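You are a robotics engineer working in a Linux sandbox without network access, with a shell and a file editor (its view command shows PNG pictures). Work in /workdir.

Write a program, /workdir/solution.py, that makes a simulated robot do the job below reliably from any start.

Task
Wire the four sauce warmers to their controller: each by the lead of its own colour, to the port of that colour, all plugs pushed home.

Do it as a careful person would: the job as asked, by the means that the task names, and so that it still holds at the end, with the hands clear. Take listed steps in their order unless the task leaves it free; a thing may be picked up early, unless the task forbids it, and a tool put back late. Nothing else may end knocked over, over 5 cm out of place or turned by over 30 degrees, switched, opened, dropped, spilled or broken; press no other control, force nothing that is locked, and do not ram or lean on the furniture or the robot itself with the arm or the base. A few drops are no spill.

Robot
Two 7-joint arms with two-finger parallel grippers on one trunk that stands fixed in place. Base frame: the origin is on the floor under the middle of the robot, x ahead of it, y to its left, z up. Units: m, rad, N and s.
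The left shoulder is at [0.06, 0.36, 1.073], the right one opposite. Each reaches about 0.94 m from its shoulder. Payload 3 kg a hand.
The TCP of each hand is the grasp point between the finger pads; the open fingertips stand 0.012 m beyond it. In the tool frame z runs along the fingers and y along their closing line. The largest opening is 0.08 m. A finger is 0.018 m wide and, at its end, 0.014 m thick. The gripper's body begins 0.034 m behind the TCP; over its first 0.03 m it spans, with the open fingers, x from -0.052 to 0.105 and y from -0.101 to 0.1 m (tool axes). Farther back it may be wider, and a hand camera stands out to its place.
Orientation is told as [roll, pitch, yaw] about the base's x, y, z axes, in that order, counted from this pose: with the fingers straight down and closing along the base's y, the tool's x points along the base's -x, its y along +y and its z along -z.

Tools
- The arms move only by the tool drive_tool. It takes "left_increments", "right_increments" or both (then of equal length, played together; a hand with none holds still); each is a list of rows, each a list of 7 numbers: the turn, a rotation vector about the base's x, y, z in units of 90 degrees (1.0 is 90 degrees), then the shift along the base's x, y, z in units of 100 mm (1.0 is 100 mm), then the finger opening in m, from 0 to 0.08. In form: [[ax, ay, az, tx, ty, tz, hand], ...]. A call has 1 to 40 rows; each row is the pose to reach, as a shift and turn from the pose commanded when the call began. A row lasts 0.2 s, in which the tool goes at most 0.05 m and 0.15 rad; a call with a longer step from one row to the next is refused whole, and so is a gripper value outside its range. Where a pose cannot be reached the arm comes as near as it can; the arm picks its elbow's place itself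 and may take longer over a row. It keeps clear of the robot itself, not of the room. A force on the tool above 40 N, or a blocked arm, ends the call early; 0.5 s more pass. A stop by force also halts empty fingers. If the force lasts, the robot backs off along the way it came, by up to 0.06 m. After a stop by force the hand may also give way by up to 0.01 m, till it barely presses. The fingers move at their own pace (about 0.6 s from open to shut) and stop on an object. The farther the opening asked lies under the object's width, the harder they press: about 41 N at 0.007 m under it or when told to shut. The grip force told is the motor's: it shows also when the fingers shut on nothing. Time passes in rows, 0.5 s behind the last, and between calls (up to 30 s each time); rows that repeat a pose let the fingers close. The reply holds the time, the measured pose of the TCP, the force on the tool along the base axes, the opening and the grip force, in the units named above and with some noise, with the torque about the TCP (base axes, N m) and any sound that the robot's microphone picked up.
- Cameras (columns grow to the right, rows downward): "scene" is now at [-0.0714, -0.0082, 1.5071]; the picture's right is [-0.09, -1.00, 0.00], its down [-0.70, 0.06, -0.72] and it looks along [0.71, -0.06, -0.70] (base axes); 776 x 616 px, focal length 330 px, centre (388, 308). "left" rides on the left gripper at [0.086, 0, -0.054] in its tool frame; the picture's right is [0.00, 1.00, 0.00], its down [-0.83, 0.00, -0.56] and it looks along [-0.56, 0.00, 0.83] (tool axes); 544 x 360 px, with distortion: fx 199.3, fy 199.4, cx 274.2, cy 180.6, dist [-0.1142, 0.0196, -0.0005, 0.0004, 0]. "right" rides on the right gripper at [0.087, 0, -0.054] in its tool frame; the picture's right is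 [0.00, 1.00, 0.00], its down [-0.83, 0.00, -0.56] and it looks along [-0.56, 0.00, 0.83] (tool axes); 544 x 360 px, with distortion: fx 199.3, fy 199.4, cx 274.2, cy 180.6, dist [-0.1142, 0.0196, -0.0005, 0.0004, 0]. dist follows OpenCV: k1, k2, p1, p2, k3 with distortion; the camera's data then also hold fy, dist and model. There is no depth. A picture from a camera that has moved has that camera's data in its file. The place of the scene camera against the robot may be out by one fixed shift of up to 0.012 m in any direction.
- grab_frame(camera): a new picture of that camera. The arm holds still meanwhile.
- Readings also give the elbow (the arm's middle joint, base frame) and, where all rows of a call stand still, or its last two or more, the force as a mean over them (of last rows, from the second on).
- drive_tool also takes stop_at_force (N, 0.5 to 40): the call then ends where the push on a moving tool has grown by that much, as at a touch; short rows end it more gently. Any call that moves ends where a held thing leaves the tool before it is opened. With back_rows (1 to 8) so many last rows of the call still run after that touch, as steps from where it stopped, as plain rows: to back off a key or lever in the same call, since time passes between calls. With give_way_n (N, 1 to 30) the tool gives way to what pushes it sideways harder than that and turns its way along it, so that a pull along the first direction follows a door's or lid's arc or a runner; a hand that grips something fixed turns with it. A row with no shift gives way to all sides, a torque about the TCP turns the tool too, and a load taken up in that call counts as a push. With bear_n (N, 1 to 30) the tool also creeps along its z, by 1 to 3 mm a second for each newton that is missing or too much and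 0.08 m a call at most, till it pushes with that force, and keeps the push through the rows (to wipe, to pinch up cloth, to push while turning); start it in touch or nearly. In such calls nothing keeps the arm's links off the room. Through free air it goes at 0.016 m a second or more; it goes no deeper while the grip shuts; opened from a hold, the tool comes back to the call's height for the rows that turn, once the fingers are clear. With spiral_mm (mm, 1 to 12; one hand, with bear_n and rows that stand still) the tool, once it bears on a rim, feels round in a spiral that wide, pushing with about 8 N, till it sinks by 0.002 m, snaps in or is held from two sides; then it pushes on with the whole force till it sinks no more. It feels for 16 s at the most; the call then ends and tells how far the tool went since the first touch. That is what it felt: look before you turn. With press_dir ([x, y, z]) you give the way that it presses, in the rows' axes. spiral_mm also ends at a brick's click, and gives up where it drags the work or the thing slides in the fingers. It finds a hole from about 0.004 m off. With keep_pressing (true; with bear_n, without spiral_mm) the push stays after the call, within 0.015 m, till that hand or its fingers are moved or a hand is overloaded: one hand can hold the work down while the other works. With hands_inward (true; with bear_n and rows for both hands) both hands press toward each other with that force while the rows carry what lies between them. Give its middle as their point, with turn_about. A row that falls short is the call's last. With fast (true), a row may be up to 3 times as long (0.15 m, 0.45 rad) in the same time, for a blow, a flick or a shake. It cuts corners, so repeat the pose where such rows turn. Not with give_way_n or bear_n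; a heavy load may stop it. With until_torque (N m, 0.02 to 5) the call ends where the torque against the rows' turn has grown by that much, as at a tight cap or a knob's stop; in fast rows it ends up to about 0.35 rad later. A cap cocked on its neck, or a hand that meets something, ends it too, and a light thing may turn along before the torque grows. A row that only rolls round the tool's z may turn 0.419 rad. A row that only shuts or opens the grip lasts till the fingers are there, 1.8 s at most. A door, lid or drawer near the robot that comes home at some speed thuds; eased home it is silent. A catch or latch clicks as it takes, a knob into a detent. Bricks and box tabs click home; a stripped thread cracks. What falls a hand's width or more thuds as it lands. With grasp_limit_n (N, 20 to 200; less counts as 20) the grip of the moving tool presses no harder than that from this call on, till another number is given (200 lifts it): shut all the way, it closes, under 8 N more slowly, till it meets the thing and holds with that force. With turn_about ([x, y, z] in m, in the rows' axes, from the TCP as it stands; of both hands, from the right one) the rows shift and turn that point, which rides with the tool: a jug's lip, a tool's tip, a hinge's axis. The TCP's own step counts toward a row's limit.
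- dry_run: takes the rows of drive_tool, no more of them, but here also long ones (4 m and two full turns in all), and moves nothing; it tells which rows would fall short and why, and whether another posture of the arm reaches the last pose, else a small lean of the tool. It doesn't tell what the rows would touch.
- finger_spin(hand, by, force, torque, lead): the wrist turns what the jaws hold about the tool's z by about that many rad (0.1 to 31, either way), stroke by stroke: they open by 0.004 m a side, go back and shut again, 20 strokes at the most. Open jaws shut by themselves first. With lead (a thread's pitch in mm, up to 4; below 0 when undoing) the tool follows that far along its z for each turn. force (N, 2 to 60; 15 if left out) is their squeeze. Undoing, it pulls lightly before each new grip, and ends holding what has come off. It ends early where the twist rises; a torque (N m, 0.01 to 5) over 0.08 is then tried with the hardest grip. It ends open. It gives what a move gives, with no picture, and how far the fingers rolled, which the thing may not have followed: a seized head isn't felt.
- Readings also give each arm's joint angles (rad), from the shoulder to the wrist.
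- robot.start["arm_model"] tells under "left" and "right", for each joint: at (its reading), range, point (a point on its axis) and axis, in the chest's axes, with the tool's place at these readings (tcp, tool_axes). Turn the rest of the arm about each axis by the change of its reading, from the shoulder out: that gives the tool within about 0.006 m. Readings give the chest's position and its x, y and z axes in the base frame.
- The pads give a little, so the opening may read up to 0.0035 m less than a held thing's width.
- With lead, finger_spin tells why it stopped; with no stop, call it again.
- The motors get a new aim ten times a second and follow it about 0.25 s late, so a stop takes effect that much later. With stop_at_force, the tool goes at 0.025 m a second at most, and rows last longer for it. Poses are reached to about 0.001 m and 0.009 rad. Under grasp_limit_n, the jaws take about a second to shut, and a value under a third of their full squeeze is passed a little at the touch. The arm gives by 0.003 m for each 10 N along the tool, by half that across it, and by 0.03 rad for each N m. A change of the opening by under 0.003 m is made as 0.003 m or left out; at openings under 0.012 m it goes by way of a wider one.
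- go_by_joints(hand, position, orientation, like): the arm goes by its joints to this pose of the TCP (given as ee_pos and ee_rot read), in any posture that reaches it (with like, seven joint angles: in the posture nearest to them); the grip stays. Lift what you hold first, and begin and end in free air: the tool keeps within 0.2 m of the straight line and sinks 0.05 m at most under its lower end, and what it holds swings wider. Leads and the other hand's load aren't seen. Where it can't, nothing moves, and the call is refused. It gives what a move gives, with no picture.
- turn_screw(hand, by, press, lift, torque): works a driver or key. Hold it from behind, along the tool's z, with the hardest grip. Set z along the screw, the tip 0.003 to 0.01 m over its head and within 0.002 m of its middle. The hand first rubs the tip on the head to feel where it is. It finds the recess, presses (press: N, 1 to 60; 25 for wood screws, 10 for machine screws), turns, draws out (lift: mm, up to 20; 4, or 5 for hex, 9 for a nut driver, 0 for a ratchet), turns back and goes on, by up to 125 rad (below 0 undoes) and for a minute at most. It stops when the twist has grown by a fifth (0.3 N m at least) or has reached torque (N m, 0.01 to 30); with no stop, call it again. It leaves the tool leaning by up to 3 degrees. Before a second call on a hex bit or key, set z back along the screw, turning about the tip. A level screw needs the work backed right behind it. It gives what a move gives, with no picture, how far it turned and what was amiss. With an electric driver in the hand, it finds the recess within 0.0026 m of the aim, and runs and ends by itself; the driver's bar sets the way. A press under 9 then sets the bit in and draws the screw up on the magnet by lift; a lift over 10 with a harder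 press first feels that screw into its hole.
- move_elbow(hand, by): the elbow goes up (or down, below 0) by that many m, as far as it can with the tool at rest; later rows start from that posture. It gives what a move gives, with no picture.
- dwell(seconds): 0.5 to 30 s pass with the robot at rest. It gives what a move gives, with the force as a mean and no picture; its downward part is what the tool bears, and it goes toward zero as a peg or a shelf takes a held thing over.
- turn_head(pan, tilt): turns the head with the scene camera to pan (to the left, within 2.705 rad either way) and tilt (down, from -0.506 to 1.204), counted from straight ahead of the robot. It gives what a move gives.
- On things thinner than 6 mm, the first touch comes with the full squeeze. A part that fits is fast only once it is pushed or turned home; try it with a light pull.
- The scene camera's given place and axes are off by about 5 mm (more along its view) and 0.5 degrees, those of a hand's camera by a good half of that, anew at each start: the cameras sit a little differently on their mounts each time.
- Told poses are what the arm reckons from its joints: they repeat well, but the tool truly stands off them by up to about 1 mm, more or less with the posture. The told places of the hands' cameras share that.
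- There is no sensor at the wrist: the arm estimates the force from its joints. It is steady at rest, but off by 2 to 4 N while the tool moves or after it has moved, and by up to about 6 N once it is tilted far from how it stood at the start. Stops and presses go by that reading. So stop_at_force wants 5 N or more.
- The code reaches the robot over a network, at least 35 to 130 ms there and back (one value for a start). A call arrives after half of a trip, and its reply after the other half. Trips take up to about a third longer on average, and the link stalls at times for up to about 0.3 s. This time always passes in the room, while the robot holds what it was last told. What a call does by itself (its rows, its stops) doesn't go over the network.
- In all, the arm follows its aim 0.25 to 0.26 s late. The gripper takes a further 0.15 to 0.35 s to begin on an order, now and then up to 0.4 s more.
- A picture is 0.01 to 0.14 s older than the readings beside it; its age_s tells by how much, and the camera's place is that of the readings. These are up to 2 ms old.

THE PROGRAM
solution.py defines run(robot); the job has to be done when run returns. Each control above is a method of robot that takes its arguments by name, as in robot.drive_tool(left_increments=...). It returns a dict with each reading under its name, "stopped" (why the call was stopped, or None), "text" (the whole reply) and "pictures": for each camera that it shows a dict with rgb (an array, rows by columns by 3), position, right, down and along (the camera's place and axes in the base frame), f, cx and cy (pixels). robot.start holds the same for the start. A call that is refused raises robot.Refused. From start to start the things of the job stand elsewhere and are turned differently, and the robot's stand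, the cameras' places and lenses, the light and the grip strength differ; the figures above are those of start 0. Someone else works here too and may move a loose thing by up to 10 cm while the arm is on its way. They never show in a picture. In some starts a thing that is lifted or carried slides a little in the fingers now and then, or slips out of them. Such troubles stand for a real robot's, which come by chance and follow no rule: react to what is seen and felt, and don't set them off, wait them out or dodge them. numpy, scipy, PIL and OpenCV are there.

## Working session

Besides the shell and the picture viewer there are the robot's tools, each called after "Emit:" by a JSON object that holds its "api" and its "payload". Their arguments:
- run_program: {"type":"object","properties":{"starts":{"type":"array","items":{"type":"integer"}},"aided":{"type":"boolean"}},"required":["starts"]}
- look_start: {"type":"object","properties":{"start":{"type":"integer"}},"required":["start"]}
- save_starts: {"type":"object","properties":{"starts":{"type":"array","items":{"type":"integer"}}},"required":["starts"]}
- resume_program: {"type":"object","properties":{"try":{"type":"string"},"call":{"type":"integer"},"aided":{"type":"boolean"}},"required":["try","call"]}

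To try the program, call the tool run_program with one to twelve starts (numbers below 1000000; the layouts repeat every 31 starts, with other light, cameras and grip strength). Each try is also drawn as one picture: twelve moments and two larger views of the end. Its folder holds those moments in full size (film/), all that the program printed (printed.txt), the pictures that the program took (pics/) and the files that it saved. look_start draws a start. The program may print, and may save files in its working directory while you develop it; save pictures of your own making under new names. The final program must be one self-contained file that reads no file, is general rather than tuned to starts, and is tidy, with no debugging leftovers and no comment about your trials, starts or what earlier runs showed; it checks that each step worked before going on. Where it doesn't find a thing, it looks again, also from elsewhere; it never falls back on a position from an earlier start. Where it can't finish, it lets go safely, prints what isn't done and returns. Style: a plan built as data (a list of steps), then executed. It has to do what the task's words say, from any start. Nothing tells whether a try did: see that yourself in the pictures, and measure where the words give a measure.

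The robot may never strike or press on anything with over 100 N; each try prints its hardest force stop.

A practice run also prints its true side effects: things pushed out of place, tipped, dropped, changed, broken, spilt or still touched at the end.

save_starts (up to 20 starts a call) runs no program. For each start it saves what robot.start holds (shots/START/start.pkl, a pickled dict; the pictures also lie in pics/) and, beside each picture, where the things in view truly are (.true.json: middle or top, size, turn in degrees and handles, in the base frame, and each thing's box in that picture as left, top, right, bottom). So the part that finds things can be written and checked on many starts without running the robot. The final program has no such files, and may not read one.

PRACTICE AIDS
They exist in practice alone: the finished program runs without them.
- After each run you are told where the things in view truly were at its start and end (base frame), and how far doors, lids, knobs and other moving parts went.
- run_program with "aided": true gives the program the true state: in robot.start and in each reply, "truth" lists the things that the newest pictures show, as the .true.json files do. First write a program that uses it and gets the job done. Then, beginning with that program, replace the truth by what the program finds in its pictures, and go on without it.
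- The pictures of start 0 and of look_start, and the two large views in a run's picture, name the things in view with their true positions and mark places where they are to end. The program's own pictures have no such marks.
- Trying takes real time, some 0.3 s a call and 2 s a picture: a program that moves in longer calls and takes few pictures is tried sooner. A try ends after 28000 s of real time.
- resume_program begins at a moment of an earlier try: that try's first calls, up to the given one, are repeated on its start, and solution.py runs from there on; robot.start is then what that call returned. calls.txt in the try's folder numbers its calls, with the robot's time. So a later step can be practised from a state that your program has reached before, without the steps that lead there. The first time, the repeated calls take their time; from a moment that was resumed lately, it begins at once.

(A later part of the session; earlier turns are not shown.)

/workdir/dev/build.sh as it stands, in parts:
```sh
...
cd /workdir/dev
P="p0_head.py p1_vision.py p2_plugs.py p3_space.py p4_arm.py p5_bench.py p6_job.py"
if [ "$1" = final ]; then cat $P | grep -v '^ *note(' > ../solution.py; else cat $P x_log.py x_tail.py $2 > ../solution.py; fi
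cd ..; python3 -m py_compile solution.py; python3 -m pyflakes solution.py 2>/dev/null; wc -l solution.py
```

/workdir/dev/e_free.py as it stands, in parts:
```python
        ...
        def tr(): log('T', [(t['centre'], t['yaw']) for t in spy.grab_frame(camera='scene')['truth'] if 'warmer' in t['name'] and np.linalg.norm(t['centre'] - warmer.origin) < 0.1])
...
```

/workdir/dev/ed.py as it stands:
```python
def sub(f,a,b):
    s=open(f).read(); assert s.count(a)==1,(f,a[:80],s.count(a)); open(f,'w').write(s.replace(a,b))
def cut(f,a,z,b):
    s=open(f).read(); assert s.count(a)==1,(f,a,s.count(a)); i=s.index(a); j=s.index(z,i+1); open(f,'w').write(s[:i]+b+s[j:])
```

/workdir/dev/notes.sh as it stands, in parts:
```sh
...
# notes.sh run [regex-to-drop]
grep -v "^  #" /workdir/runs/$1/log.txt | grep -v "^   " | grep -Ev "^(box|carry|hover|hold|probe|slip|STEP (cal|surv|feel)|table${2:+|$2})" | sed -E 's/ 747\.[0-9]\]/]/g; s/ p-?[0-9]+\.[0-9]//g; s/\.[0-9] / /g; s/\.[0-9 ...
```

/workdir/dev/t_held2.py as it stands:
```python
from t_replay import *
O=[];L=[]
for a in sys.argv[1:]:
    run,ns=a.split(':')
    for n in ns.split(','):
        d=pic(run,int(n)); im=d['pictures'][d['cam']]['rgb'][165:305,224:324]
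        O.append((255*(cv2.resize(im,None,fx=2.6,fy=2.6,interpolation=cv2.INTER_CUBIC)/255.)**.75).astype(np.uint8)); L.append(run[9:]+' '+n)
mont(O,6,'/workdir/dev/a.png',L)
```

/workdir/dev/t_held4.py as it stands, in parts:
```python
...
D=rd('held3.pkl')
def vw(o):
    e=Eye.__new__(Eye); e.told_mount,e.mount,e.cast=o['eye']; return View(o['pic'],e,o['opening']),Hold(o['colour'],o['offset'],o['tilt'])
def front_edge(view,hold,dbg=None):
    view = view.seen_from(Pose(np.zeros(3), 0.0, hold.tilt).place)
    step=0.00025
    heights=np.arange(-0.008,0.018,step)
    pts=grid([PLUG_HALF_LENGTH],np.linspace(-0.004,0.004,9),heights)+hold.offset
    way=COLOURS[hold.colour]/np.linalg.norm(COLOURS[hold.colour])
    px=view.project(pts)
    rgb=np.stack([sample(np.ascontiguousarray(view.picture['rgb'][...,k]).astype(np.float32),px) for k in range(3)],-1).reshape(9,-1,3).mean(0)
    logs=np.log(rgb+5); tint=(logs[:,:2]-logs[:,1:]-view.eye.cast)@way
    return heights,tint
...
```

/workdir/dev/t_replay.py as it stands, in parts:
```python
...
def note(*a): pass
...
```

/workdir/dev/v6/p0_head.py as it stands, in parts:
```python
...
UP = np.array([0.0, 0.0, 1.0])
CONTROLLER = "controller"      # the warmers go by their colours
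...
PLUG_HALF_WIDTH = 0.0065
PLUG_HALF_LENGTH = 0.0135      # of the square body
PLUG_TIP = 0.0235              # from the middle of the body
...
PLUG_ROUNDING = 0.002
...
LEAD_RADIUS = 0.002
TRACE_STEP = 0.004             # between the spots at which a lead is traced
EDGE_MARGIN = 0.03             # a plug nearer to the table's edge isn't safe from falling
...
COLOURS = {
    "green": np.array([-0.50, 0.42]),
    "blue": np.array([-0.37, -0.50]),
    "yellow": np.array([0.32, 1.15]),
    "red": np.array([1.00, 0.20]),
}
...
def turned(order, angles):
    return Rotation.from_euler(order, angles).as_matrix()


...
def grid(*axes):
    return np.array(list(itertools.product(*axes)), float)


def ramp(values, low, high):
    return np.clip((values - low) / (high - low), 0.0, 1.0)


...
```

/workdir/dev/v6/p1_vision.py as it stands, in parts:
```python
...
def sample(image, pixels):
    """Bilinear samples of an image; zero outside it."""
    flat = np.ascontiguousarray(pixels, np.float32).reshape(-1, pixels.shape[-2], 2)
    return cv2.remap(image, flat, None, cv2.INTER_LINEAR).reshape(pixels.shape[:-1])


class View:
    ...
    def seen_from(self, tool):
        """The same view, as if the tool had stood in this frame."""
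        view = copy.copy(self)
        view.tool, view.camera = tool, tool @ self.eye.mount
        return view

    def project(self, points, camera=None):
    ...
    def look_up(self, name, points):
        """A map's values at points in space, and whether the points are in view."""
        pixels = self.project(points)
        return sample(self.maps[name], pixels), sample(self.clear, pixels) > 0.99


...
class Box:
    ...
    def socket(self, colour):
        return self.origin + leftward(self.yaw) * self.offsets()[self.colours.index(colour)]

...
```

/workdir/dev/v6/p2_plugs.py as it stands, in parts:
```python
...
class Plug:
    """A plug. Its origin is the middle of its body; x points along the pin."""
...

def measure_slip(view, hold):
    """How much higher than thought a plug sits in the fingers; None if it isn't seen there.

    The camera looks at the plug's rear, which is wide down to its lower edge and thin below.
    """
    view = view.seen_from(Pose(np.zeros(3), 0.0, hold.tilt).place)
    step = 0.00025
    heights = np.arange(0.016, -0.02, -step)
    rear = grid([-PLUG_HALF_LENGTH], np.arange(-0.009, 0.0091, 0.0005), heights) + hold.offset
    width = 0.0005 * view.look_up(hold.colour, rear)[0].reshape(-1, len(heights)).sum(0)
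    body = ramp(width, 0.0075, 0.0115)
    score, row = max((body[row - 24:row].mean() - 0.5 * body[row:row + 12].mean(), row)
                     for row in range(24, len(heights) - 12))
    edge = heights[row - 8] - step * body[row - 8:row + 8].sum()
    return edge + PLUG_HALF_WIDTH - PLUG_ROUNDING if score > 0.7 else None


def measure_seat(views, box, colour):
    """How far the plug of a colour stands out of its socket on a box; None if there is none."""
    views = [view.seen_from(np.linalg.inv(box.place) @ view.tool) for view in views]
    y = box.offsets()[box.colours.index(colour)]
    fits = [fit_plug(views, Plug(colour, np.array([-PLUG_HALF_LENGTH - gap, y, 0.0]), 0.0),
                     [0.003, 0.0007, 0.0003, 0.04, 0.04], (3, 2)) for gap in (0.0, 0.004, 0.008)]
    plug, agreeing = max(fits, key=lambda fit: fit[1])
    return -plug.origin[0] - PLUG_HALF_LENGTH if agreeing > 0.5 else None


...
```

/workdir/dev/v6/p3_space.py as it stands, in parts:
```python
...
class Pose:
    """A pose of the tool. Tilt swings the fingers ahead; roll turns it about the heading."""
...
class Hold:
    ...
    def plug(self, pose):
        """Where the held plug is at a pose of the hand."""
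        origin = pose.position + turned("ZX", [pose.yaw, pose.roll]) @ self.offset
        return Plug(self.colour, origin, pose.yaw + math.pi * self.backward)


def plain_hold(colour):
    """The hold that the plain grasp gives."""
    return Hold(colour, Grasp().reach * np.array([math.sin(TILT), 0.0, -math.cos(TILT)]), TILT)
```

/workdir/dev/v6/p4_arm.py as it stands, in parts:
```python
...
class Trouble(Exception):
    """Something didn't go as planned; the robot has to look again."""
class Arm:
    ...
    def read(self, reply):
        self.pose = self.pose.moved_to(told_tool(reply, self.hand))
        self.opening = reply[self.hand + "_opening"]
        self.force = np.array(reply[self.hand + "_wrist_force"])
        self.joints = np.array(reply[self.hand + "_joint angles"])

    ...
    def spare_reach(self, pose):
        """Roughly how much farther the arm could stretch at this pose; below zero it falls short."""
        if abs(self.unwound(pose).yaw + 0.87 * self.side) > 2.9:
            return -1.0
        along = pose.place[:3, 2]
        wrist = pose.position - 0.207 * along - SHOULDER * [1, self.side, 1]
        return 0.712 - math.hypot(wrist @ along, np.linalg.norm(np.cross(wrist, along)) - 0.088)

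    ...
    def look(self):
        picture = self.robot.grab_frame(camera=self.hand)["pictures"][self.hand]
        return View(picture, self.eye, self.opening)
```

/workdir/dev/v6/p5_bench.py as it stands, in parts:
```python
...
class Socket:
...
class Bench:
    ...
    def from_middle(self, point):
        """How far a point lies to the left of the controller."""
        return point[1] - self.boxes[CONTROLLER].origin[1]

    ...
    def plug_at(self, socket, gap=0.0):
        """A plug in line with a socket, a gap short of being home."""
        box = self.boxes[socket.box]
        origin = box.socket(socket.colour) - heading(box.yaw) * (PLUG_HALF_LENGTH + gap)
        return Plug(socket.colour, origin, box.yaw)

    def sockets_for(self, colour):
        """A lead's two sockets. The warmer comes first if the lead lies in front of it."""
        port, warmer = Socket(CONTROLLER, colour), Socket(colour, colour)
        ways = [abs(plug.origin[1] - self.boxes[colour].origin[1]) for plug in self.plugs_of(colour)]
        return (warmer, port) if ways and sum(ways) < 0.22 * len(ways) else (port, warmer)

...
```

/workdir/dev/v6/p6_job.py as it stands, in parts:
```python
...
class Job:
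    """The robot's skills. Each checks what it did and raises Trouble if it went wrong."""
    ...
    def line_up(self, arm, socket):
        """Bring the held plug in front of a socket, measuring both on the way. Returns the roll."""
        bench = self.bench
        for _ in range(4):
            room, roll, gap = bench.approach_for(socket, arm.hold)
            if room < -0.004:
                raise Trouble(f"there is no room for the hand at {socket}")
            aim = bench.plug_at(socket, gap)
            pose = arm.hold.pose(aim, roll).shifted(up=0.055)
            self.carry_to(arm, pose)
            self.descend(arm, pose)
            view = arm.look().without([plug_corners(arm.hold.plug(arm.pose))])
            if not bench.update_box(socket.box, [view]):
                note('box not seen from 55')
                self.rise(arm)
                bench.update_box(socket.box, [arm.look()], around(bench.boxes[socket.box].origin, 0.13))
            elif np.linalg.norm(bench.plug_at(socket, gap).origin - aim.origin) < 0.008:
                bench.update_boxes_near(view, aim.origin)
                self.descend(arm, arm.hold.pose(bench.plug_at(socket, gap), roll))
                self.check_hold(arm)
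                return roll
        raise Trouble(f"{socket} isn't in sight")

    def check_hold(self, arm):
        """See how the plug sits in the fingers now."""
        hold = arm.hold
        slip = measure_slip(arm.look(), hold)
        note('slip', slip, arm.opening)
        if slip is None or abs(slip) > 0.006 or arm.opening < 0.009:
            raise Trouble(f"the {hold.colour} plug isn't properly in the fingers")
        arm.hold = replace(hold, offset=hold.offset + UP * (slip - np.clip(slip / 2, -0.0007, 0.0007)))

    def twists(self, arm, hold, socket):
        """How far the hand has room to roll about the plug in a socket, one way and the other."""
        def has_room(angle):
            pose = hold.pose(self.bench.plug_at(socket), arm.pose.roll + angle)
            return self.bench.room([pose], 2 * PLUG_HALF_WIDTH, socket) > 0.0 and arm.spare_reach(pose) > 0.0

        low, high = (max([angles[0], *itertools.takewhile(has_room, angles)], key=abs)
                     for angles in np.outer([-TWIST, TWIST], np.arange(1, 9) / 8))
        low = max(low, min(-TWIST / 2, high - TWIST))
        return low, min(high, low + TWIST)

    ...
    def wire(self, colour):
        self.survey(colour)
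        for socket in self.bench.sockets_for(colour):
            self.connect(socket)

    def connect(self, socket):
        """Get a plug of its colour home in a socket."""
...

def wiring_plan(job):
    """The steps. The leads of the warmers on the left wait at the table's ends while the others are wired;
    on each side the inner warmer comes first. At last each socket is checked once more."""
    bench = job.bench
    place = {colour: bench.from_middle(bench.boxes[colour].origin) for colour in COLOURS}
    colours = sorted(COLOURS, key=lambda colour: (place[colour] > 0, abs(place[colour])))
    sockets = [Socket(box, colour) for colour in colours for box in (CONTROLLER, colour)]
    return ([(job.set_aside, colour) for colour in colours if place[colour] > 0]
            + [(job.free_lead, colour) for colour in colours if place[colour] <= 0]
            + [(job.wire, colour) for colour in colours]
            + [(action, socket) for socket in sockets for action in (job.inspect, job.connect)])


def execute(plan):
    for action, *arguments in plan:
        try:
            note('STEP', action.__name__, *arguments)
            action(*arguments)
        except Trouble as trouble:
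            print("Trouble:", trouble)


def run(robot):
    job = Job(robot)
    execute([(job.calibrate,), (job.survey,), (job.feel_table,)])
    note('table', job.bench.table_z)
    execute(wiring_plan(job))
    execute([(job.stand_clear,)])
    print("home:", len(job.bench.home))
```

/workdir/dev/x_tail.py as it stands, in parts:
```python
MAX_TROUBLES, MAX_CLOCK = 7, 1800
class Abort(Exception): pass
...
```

View /workdir/dev/a.png

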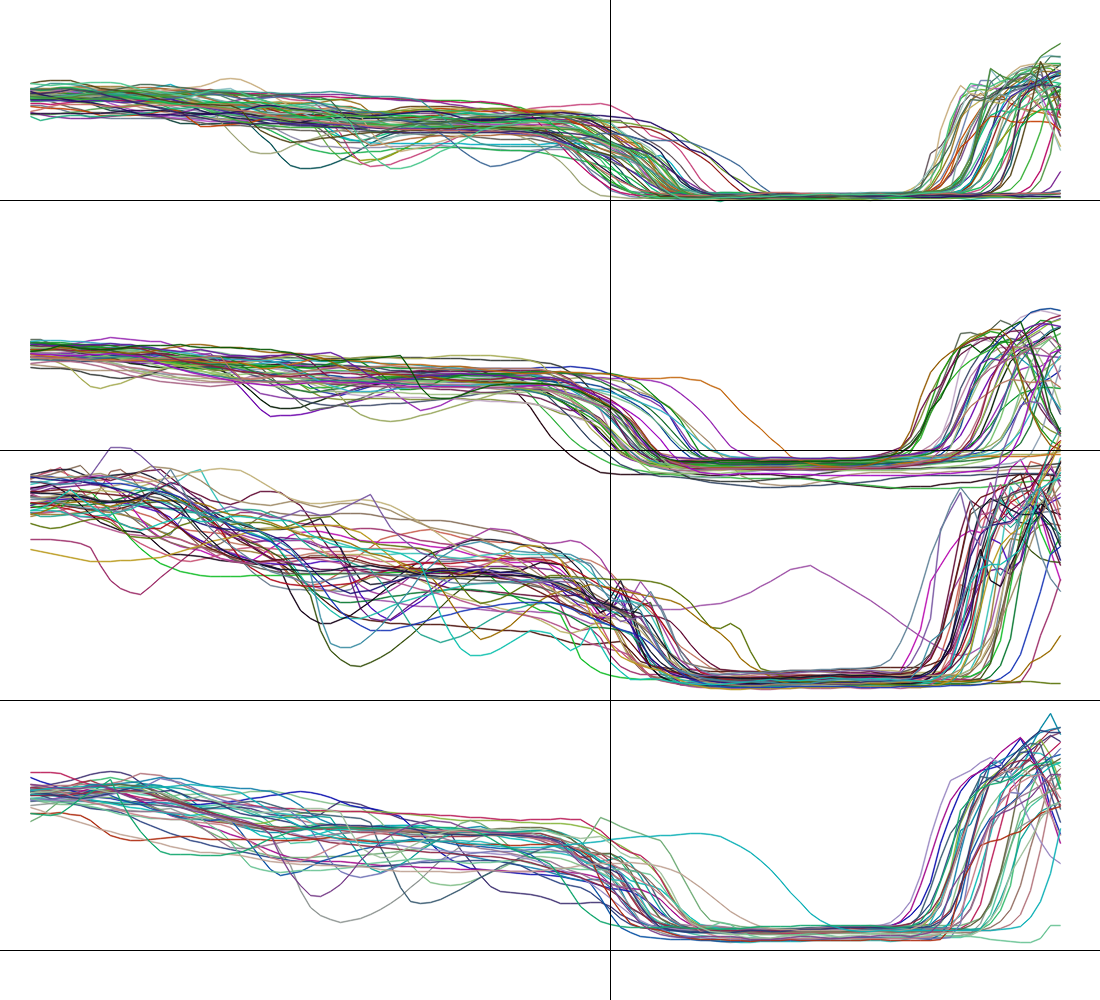

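```bash
cd /workdir/dev; python3 - <<'EOF'
s=open('t_held4.py').read().split("if __name__")[0]
s+='''def front(o):
    h,t=front_edge(*vw(o)); t=t-t.min(); row=np.argmax(t<0.12); row=max(row,10)
    return h[row-10]+0.00025*np.clip(t[row-10:row+4]/t[row-10],0,1).sum()-0.007
if __name__=='__main__':
    R=[]
    for o in D:
        r=measure_slip(*vw(o)); f=front(o); tr=(o['truth']-o['offset'])*1000
        if r is None: print('none',o['run'],o['n']); continue
        r*=1000; f*=1000; used=r-np.clip(r/2,-.7,.7)
        pitch=(f-r)/27; tip=f+10*pitch
        ok=o['seat'][1:]==['True']; P=o['probes']
        dz=[p[0]+[q[4] for q in p[1] if q[0]<6][-1] for p in P[-1:] if p[1]]
        R.append([r,f,tr[0],tr[2],tip-used,dz[0] if dz else np.nan,ok and len(P)==1,np.degrees(pitch)])
        if abs(tip-used)>2 or len(P)!=1 or not ok: print(o['run'],o['n'],o['colour'],'t%.2f rear %.1f front %.1f pitch %.0f truth'%(o['tilt'],r,f,np.degrees(pitch)),tr,'tip-used %.1f'%(tip-used),'probes',[p[0] for p in P],'dz',np.round(dz,1),o['seat'])
    R=A(R); print('median',np.nanmedian(R,0),'\\nsd',np.nanstd(R,0))
    print('mid err',np.median((R[:,0]+R[:,1])/2-R[:,3]),np.std((R[:,0]+R[:,1])/2-R[:,3]),'rear-only',np.std(R[:,0]-R[:,3]))
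'''
open('t_held4.py','w').write(s)
EOF
python3 t_held4.py
```

```text
022_start0 38 blue t0.00 rear 0.5 front -1.6 pitch -4 truth [-0.   0.2 -2.7] tip-used -2.6 probes [0.0] dz [-0.3] ['0.0011', 'True']
022_start2 92 red t0.30 rear 3.1 front -0.4 pitch -7 truth [-0.3 -0.2  0.3] tip-used -4.1 probes [0.0, -3.0, 3.0, 0.0, -6.0, 6.0] dz [2.7] ['0.0007', 'True']
022_start22 28 green t0.15 rear 0.8 front -1.1 pitch -4 truth [ 1.5  0.2 -0.6] tip-used -2.2 probes [0.0] dz [-0.6] ['0.0016', 'True']
022_start22 90 yellow t0.30 rear -1.1 front 6.7 pitch 17 truth [ 0.5 -0.8 -0.8] tip-used 10.1 probes [0.0] dz [-0.7] ['0.0033', 'False']
033_start24 76 red t0.30 rear -1.9 front 0.7 pitch 6 truth [0.2 0.1 0. ] tip-used 2.9 probes [0.0] dz [-0.3] ['0.0026', 'True']
033_start24 87 red t0.30 rear -1.3 front 0.7 pitch 4 truth [-0.9  1.  -0.6] tip-used 2.1 probes [0.0] dz [-1.7] ['0.0020', 'True']
033_start30 88 red t0.30 rear 8.6 front 1.3 pitch -15 truth [ 3.6 -0.1  4.7] tip-used -9.2 probes [] dz [] ?
none 033_start9 85
033_start9 91 yellow t0.30 rear -1.4 front 0.6 pitch 4 truth [ 1.4 -0.8 -0.3] tip-used 2.1 probes [0.0] dz [0.2] ['0.0015', 'True']
none 043_start28 71
043_start4 75 red t0.30 rear -1.8 front 0.2 pitch 4 truth [-0.6 -0.1 -0.9] tip-used 2.0 probes [0.0] dz [0.2] ['0.0024', 'True']
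043_start7 117 yellow t0.30 rear 0.3 front 2.5 pitch 5 truth [ 0.3 -0.5 -0.1] tip-used 3.1 probes [0.0] dz [-0.1] ['0.0014', 'True']
043_start7 141 red t0.30 rear -0.4 front 1.5 pitch 4 truth [ 6.9  0.2 -3.9] tip-used 2.3 probes [0.0] dz [1.1] ['0.0026', 'True']
043_start9 66 yellow t0.30 rear 4.2 front 0.6 pitch -8 truth [-0.4  0.3  2.6] tip-used -4.2 probes [0.0, -3.0, 3.0, 0.0, -6.0, 6.0] dz [4.2] ['0.0015', 'True']
045_start1 37 green t0.30 rear 2.8 front 0.6 pitch -5 truth [ 1.7 -0.1  2.1] tip-used -2.3 probes [0.0] dz [0.] ['None', 'False']
045_start1 79 yellow t0.30 rear 5.8 front -0.3 pitch -13 truth [0.1 0.1 3.8] tip-used -7.6 probes [0.0, -3.0, 3.0] dz [3.1] ['None', 'False']
045_start1 105 red t0.30 rear -3.0 front -0.3 pitch 6 truth [ 0.5  1.  -1.6] tip-used 3.0 probes [0.0] dz [-3.4] ['0.0096', 'False']
045_start17 67 yellow t0.30 rear 4.2 front 0.8 pitch -7 truth [ 0.7 -0.3  2. ] tip-used -4.0 probes [0.0, -3.0, 3.0] dz [3.3] ['0.0017', 'True']
045_start17 92 red t0.30 rear -2.4 front 2.2 pitch 10 truth [ 0.4 -0.2 -1.2] tip-used 5.6 probes [0.0, -3.0] dz [-4.9] ['0.0107', 'False']
045_start28 78 yellow t0.30 rear 3.0 front 0.2 pitch -6 truth [0.4 0.3 0.8] tip-used -3.2 probes [0.0, -3.0, 3.0] dz [2.7] ['0.0007', 'True']
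045_start28 85 yellow t0.30 rear -1.4 front 0.9 pitch 5 truth [ 1.9  0.2 -0.6] tip-used 2.4 probes [0.0] dz [-0.5] ['0.0024', 'True']
045_start28 92 red t0.30 rear 2.9 front 3.9 pitch 2 truth [1.3 0.1 4. ] tip-used 2.1 probes [0.0] dz [-0.1] ['0.0014', 'True']
045_start7 84 yellow t0.30 rear 2.1 front -0.4 pitch -5 truth [ 1.1 -0.4 -0.2] tip-used -2.7 probes [0.0] dz [0.] ['0.0012', 'True']
median [-0.1  0.1  0.1 -0.1  0.   0.3  1.  -0.1] 
sd [1.5 1.  1.3 1.1 1.7 1.  0.2 3.1]
mid err 0.17223484901959057 0.8579164261259322 rear-only 1.1087998967907142
```

```bash
cd /workdir/dev; cat > /tmp/e.py <<'EOF'
from ed import *
cut('p2_plugs.py', 'def measure_slip(', 'def measure_seat(', '''def measure_rear(view, hold):
    """How much higher than thought a held plug's rear is; None if it isn't seen there.

    The rear is wide down to its lower edge, and the lead below it is thin.
    """
    view = view.seen_from(Pose(np.zeros(3), 0.0, hold.tilt).place)
    heights = np.arange(0.016, -0.02, -FINE_STEP)
    rear = grid([-PLUG_HALF_LENGTH], np.arange(-0.009, 0.0091, 0.0005), heights) + hold.offset
    width = 0.0005 * view.look_up(hold.colour, rear)[0].reshape(-1, len(heights)).sum(0)
    body = ramp(width, 0.0075, 0.0115)
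    score, row = max((body[row - 24:row].mean() - 0.5 * body[row:row + 12].mean(), row)
                     for row in range(24, len(heights) - 12))
    edge = heights[row - 8] - FINE_STEP * body[row - 8:row + 8].sum()
    return edge + PLUG_HALF_WIDTH - PLUG_ROUNDING if score > 0.7 else None


def measure_front(view, hold):
    """The same for its front, whose upper edge shows against the grey plate round a socket."""
    view = view.seen_from(Pose(np.zeros(3), 0.0, hold.tilt).place)
    heights = np.arange(-0.004, 0.018, FINE_STEP)
    front = grid([PLUG_HALF_LENGTH], np.linspace(-0.004, 0.004, 9), heights) + hold.offset
    tint = (view.chroma @ COLOURS[hold.colour] / np.linalg.norm(COLOURS[hold.colour])).astype(np.float32)
    tint = sample(tint, view.project(front)).reshape(-1, len(heights)).mean(0)
    tint -= tint.min()
    row = max(np.argmax(tint < 0.12) - 10, 0)
    edge = heights[row] + FINE_STEP * ramp(tint[row:row + 14], 0.0, max(tint[row], 0.12)).sum()
    return edge - PLUG_HALF_WIDTH - 0.0005


''')
sub('p0_head.py', 'TRACE_STEP = ', 'FINE_STEP = 0.00025            # between the points at which a held plug is measured\nTRACE_STEP = ')
sub('p3_space.py', '''        return Plug(self.colour, origin, pose.yaw + math.pi * self.backward)
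''', '''        return Plug(self.colour, origin, pose.yaw + math.pi * self.backward)

    def corrected(self, rise, pitch, share):
        """The hold of a plug whose front has risen and whose pin points up; a share of that is tilted away."""
        offset = self.offset + UP * (rise - PLUG_HALF_LENGTH * pitch + PLUG_TIP * (1 - share) * pitch)
        return replace(self, offset=turned("y", share * pitch) @ offset, tilt=self.tilt - share * pitch)
''')
cut('p6_job.py', '    def check_hold(', '    def twists(', '''    def check_hold(self, arm, socket, roll):
        """See how the plug sits in the fingers now, and level it as far as there is room."""
        bench, hold, view = self.bench, arm.hold, arm.look()
        rear, front = measure_rear(view, hold), measure_front(view, hold)
        note('slip', rear, front, arm.opening)
        if rear is None or max(abs(rear), abs(front)) > 0.007 or arm.opening < 0.009:
            raise Trouble(f"the {hold.colour} plug isn't properly in the fingers")
        pitch = (front - rear) / (2 * PLUG_HALF_LENGTH)
        pitch -= np.clip(pitch / 2, -0.03, 0.03)

        def room(hold):
            pose = hold.pose(bench.plug_at(socket), roll)
            return min(bench.room([pose], 2 * PLUG_HALF_WIDTH, socket), arm.spare_reach(pose), 0.003)

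        arm.hold = max((hold.corrected(front, pitch, share) for share in (1.0, 0.5, 0.0)), key=room)
        note('level', pitch, hold.tilt, arm.hold.tilt)

''')
sub('p6_job.py', 'self.check_hold(arm)', 'self.check_hold(arm, socket, roll)')
s=open('t_held4.py').read().split("def front_edge")[0]
s+='''R=[]
for o in D:
    v,h=vw(o); r=measure_rear(v,h); f=measure_front(v,h)
    if r is None: continue
    R.append([r*1000,f*1000])
    if abs(f)>.002: print(o['run'],o['n'],np.round([r*1000,f*1000],1))
R=A(R); print(np.median(R,0),R.std(0))
h=plain_hold('red'); g=h.corrected(.002,.2,1.0); print(h.offset*1000,g.offset*1000,g.tilt)
'''
open('t_held4.py','w').write(s)
EOF
PYTHONPATH=. python3 /tmp/e.py; python3 t_held4.py; sed -i 's/(box|carry|hover|hold|probe|slip|/(box|carry|hover|hold|probe|slip|level|straighten|/' notes.sh
```

```text
022_start0 38 [0.5 4.5]
022_start2 43 [3.6 2.2]
022_start22 90 [-1.1  6.6]
022_start7 60 [2.4 2.1]
033_start17 32 [2.2 2.2]
043_start7 40 [3.7 2.4]
043_start7 47 [2.6 3. ]
043_start7 85 [3.4 3.4]
043_start7 108 [2.1 3.1]
043_start7 117 [0.3 2.7]
045_start17 35 [3.4 2.3]
045_start17 92 [-2.4  2.2]
045_start28 92 [2.9 4. ]
[-0.1  0.5] [1.5 1. ]
[ 2.7  0.  -8.6] [ 0.8  0.  -9.7] 0.09999999999999998
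```

```bash
cd /workdir/dev; python3 t_held2.py 022_start0:38 022_start22:90 043_start7:117,108 045_start28:92 033_start9:85
```

```text
(no output)
```

View /workdir/dev/a.png

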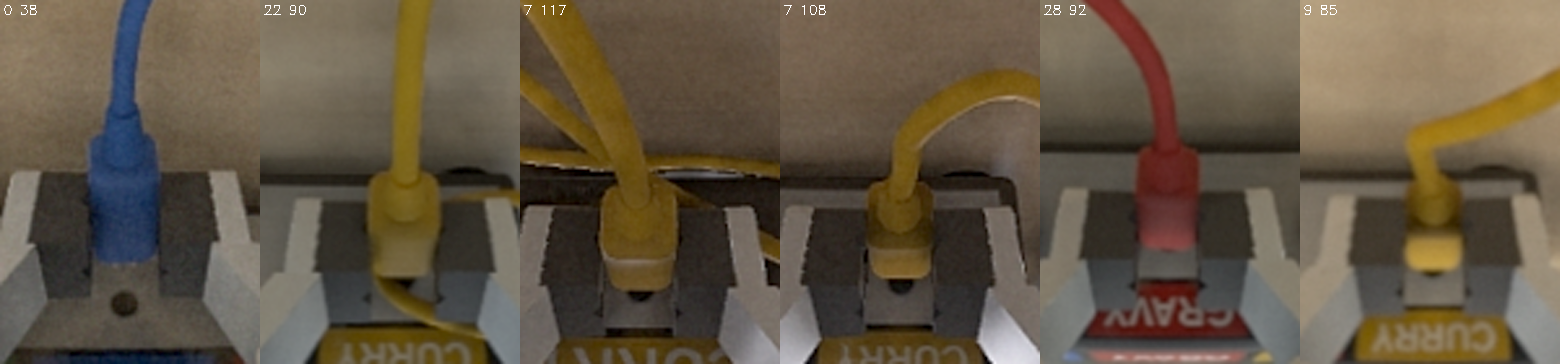

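```bash
cd /workdir/dev; cat > /tmp/e.py <<'EOF'
from ed import *
cut('p2_plugs.py', '    tint -= tint.min()', 'def measure_seat(', '''    _, row = max((tint[row - 8:row].mean() - 1.7 * tint[row:row + 8].mean(), row) for row in range(8, len(heights) - 8))
    return heights[row] - PLUG_HALF_WIDTH - 0.001


''')
EOF
PYTHONPATH=. python3 /tmp/e.py; cat >> t_held4.py <<'EOF'
for o in D:
    v,h=vw(o); r=measure_rear(v,h); f=measure_front(v,h)
    if r is None or len(o['probes'])<2 and o['seat'][1:]==['True']: continue
    p=(f-r)/.027; p-=np.clip(p/2,-.03,.03); used=r-np.clip(r/2,-.0007,.0007)
    print(o['run'],o['n'],'pitch %.2f tip-used %.1f'%(p,1000*(f+.01*p-used)),[q[0]+[k[4] for k in q[1] if k[0]<6][-1] for q in o['probes'][-1:] if q[1]])
EOF
python3 t_held4.py
```

```text
022_start0 38 [ 0.5 -2.2]
022_start2 43 [3.6 2. ]
022_start2 92 [ 3.1 -4.2]
022_start22 90 [-1.1  6.3]
022_start7 60 [2.4 2. ]
033_start16 110 [-0.6 -8.5]
033_start17 32 [2.2 2. ]
043_start7 40 [3.7 2. ]
043_start7 47 [2.6 3. ]
043_start7 85 [3.4 3.3]
043_start7 108 [2.1 3. ]
043_start7 117 [0.3 2.5]
045_start17 35 [3.4 2.3]
045_start17 92 [-2.4  2. ]
045_start28 92 [2.9 3.8]
045_start7 84 [ 2.1 -5.2]
[-0.1  0.3] [1.5 1.3]
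[ 2.7  0.  -8.6] [ 0.8  0.  -9.7] 0.09999999999999998
022_start2 92 pitch -0.24 tip-used -9.1 [2.7]
022_start22 90 pitch 0.24 tip-used 9.2 [-0.7]
033_start30 88 pitch -0.25 tip-used -9.4 []
043_start9 66 pitch -0.10 tip-used -3.7 [4.2]
045_start1 37 pitch -0.04 tip-used -1.8 [0.0]
045_start1 79 pitch -0.23 tip-used -8.6 [3.1]
045_start1 105 pitch 0.05 tip-used 2.0 [-3.4]
045_start17 67 pitch -0.10 tip-used -3.7 [3.3]
045_start17 92 pitch 0.13 tip-used 5.0 [-4.9]
045_start28 78 pitch -0.07 tip-used -2.8 [2.7]
```

```bash
cd /workdir/dev; python3 - <<'EOF'
exec(open('t_held4.py').read().split("R=[]")[0])
heights=np.arange(-0.004,0.018,FINE_STEP); T=[]
for o in D:
    v,hold=vw(o); v=v.seen_from(Pose(np.zeros(3),0.0,hold.tilt).place)
    front=grid([PLUG_HALF_LENGTH],np.linspace(-0.004,0.004,9),heights)+hold.offset
    t=(v.chroma@COLOURS[hold.colour]/np.linalg.norm(COLOURS[hold.colour])).astype(np.float32)
    T.append(sample(t,v.project(front)).reshape(-1,len(heights)).mean(0))
def sc(t,w,n): return heights[max((t[r-8:r].mean()-w*t[r:r+n].mean(),r) for r in range(8,len(heights)-n))[1]]
def th(t,a,q):
    t=t-np.percentile(t,q); row=max(np.argmax(t<a)-10,0); return heights[row]+FINE_STEP*ramp(t[row:row+14],0,max(t[row],a)).sum()
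M={f'sc{w},{n}':A([sc(t,w,n) for t in T])*1000 for w in (1.7,2.5,4) for n in (8,14)}
M.update({f'th{a},{q}':A([th(t,a,q) for t in T])*1000 for a in (.12,.2) for q in (0,15)})
C=np.median([m-np.median(m) for m in M.values()],0)
for k,m in M.items():
    e=m-np.median(m)-C; print(k,'med %.2f'%np.median(m),'mad %.2f'%np.median(abs(e)),[(D[i]['run'][2:],D[i]['n'],round(e[i],1)) for i in np.where(abs(e)>1.2)[0]])
EOF
```

```text
sc1.7,8 med 7.75 mad 0.05 [('2_start2', 92, np.float64(-4.2)), ('3_start16', 110, np.float64(-9.3)), ('5_start7', 84, np.float64(-4.5))]
sc1.7,14 med 7.50 mad 0.07 [('2_start2', 92, np.float64(-4.2)), ('3_start16', 110, np.float64(-9.5)), ('5_start7', 84, np.float64(-4.3))]
sc2.5,8 med 8.00 mad 0.02 []
sc2.5,14 med 7.75 mad 0.02 []
sc4,8 med 8.25 mad 0.11 [('2_start0', 38, np.float64(6.4)), ('2_start22', 46, np.float64(6.5)), ('3_start24', 48, np.float64(2.5))]
sc4,14 med 8.00 mad 0.04 [('2_start0', 38, np.float64(6.1)), ('2_start22', 46, np.float64(6.2))]
th0.12,0 med 7.56 mad 0.07 [('2_start0', 38, np.float64(6.1)), ('2_start22', 46, np.float64(2.2))]
th0.12,15 med 7.47 mad 0.04 [('2_start22', 90, np.float64(-13.0))]
th0.2,0 med 7.41 mad 0.05 [('3_start16', 110, np.float64(-8.6)), ('3_start16', 117, np.float64(-8.0))]
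th0.2,15 med 7.37 mad 0.04 [('2_start2', 92, np.float64(-2.2)), ('2_start22', 90, np.float64(-13.9)), ('3_start16', 110, np.float64(-8.6)), ('3_start16', 117, np.float64(-8.0))]
```

```bash
cd /workdir/dev; cat > /tmp/e.py <<'EOF'
from ed import *
sub('p2_plugs.py', '1.7 * tint', '2.5 * tint')
sub('p2_plugs.py', 'heights[row] - PLUG_HALF_WIDTH - 0.001\n', 'heights[row] - PLUG_HALF_WIDTH - 0.0015\n')
s=open('p6_job.py').read()
s=s[:s.index('def wiring_plan(job):')]+'''def wiring_plan(job):
    """The steps of the job.

    The leads of the warmers on the left wait at the table's ends while the others are wired; on each side
    the inner warmer comes first. At last each socket is checked once more, and put right if need be.
    """
    bench = job.bench
    place = {colour: bench.from_middle(bench.boxes[colour].origin) for colour in COLOURS}
    colours = sorted(COLOURS, key=lambda colour: (place[colour] > 0, abs(place[colour])))
    sockets = [Socket(box, colour) for colour in colours for box in (CONTROLLER, colour)]
    return ([(job.feel_table,)]
            + [(job.set_aside, colour) for colour in colours if place[colour] > 0]
            + [(job.free_lead, colour) for colour in colours if place[colour] <= 0]
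            + [(job.wire, colour) for colour in colours]
            + [(action, socket) for socket in sockets for action in (job.inspect, job.connect)])


def execute(plan):
    for action, *arguments in plan:
        try:
            note('STEP', action.__name__, *arguments)
            action(*arguments)
        except Trouble as trouble:
            note('STEP TROUBLE', trouble)
            print(f"Trouble in the step {action.__name__}: {trouble}.")


def run(robot):
    job = Job(robot)
    execute([(job.calibrate,), (job.survey,)])
    if job.bench.edge:
        execute(wiring_plan(job))
    execute([(job.recover,), *((job.park, arm) for arm in job.arms)])
    undone = [str(Socket(box, colour)) for colour in COLOURS for box in (CONTROLLER, colour)
              if Socket(box, colour) not in job.bench.home]
    print(f"Not done: no plug is home in {', '.join(undone)}." if undone else "All eight plugs are home.")
'''
open('p6_job.py','w').write(s)
sub('p6_job.py', '''        for socket in self.bench.sockets_for(colour):
            self.connect(socket)
''', '''        for socket in self.bench.sockets_for(colour):
            self.connect(socket)
''')
sub('x_tail.py', 'MAX_TROUBLES, MAX_CLOCK = 7, 1800', 'MAX_TROUBLES, MAX_CLOCK = 12, 2600')
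EOF
PYTHONPATH=. python3 /tmp/e.py; python3 t_held4.py | tail -12 | head -12; ./build.sh dev
```

```text
[-0.1  0. ] [1.5 1. ]
[ 2.7  0.  -8.6] [ 0.8  0.  -9.7] 0.09999999999999998
022_start2 92 pitch -0.09 tip-used -3.3 [2.7]
022_start22 90 pitch 0.23 tip-used 8.9 [-0.7]
033_start30 88 pitch -0.26 tip-used -9.8 []
043_start9 66 pitch -0.11 tip-used -4.0 [4.2]
045_start1 37 pitch -0.06 tip-used -2.5 [0.0]
045_start1 79 pitch -0.23 tip-used -8.6 [3.1]
045_start1 105 pitch 0.04 tip-used 1.7 [-3.4]
045_start17 67 pitch -0.11 tip-used -4.0 [3.3]
045_start17 92 pitch 0.12 tip-used 4.7 [-4.9]
045_start28 78 pitch -0.08 tip-used -3.2 [2.7]
2260 solution.py
```

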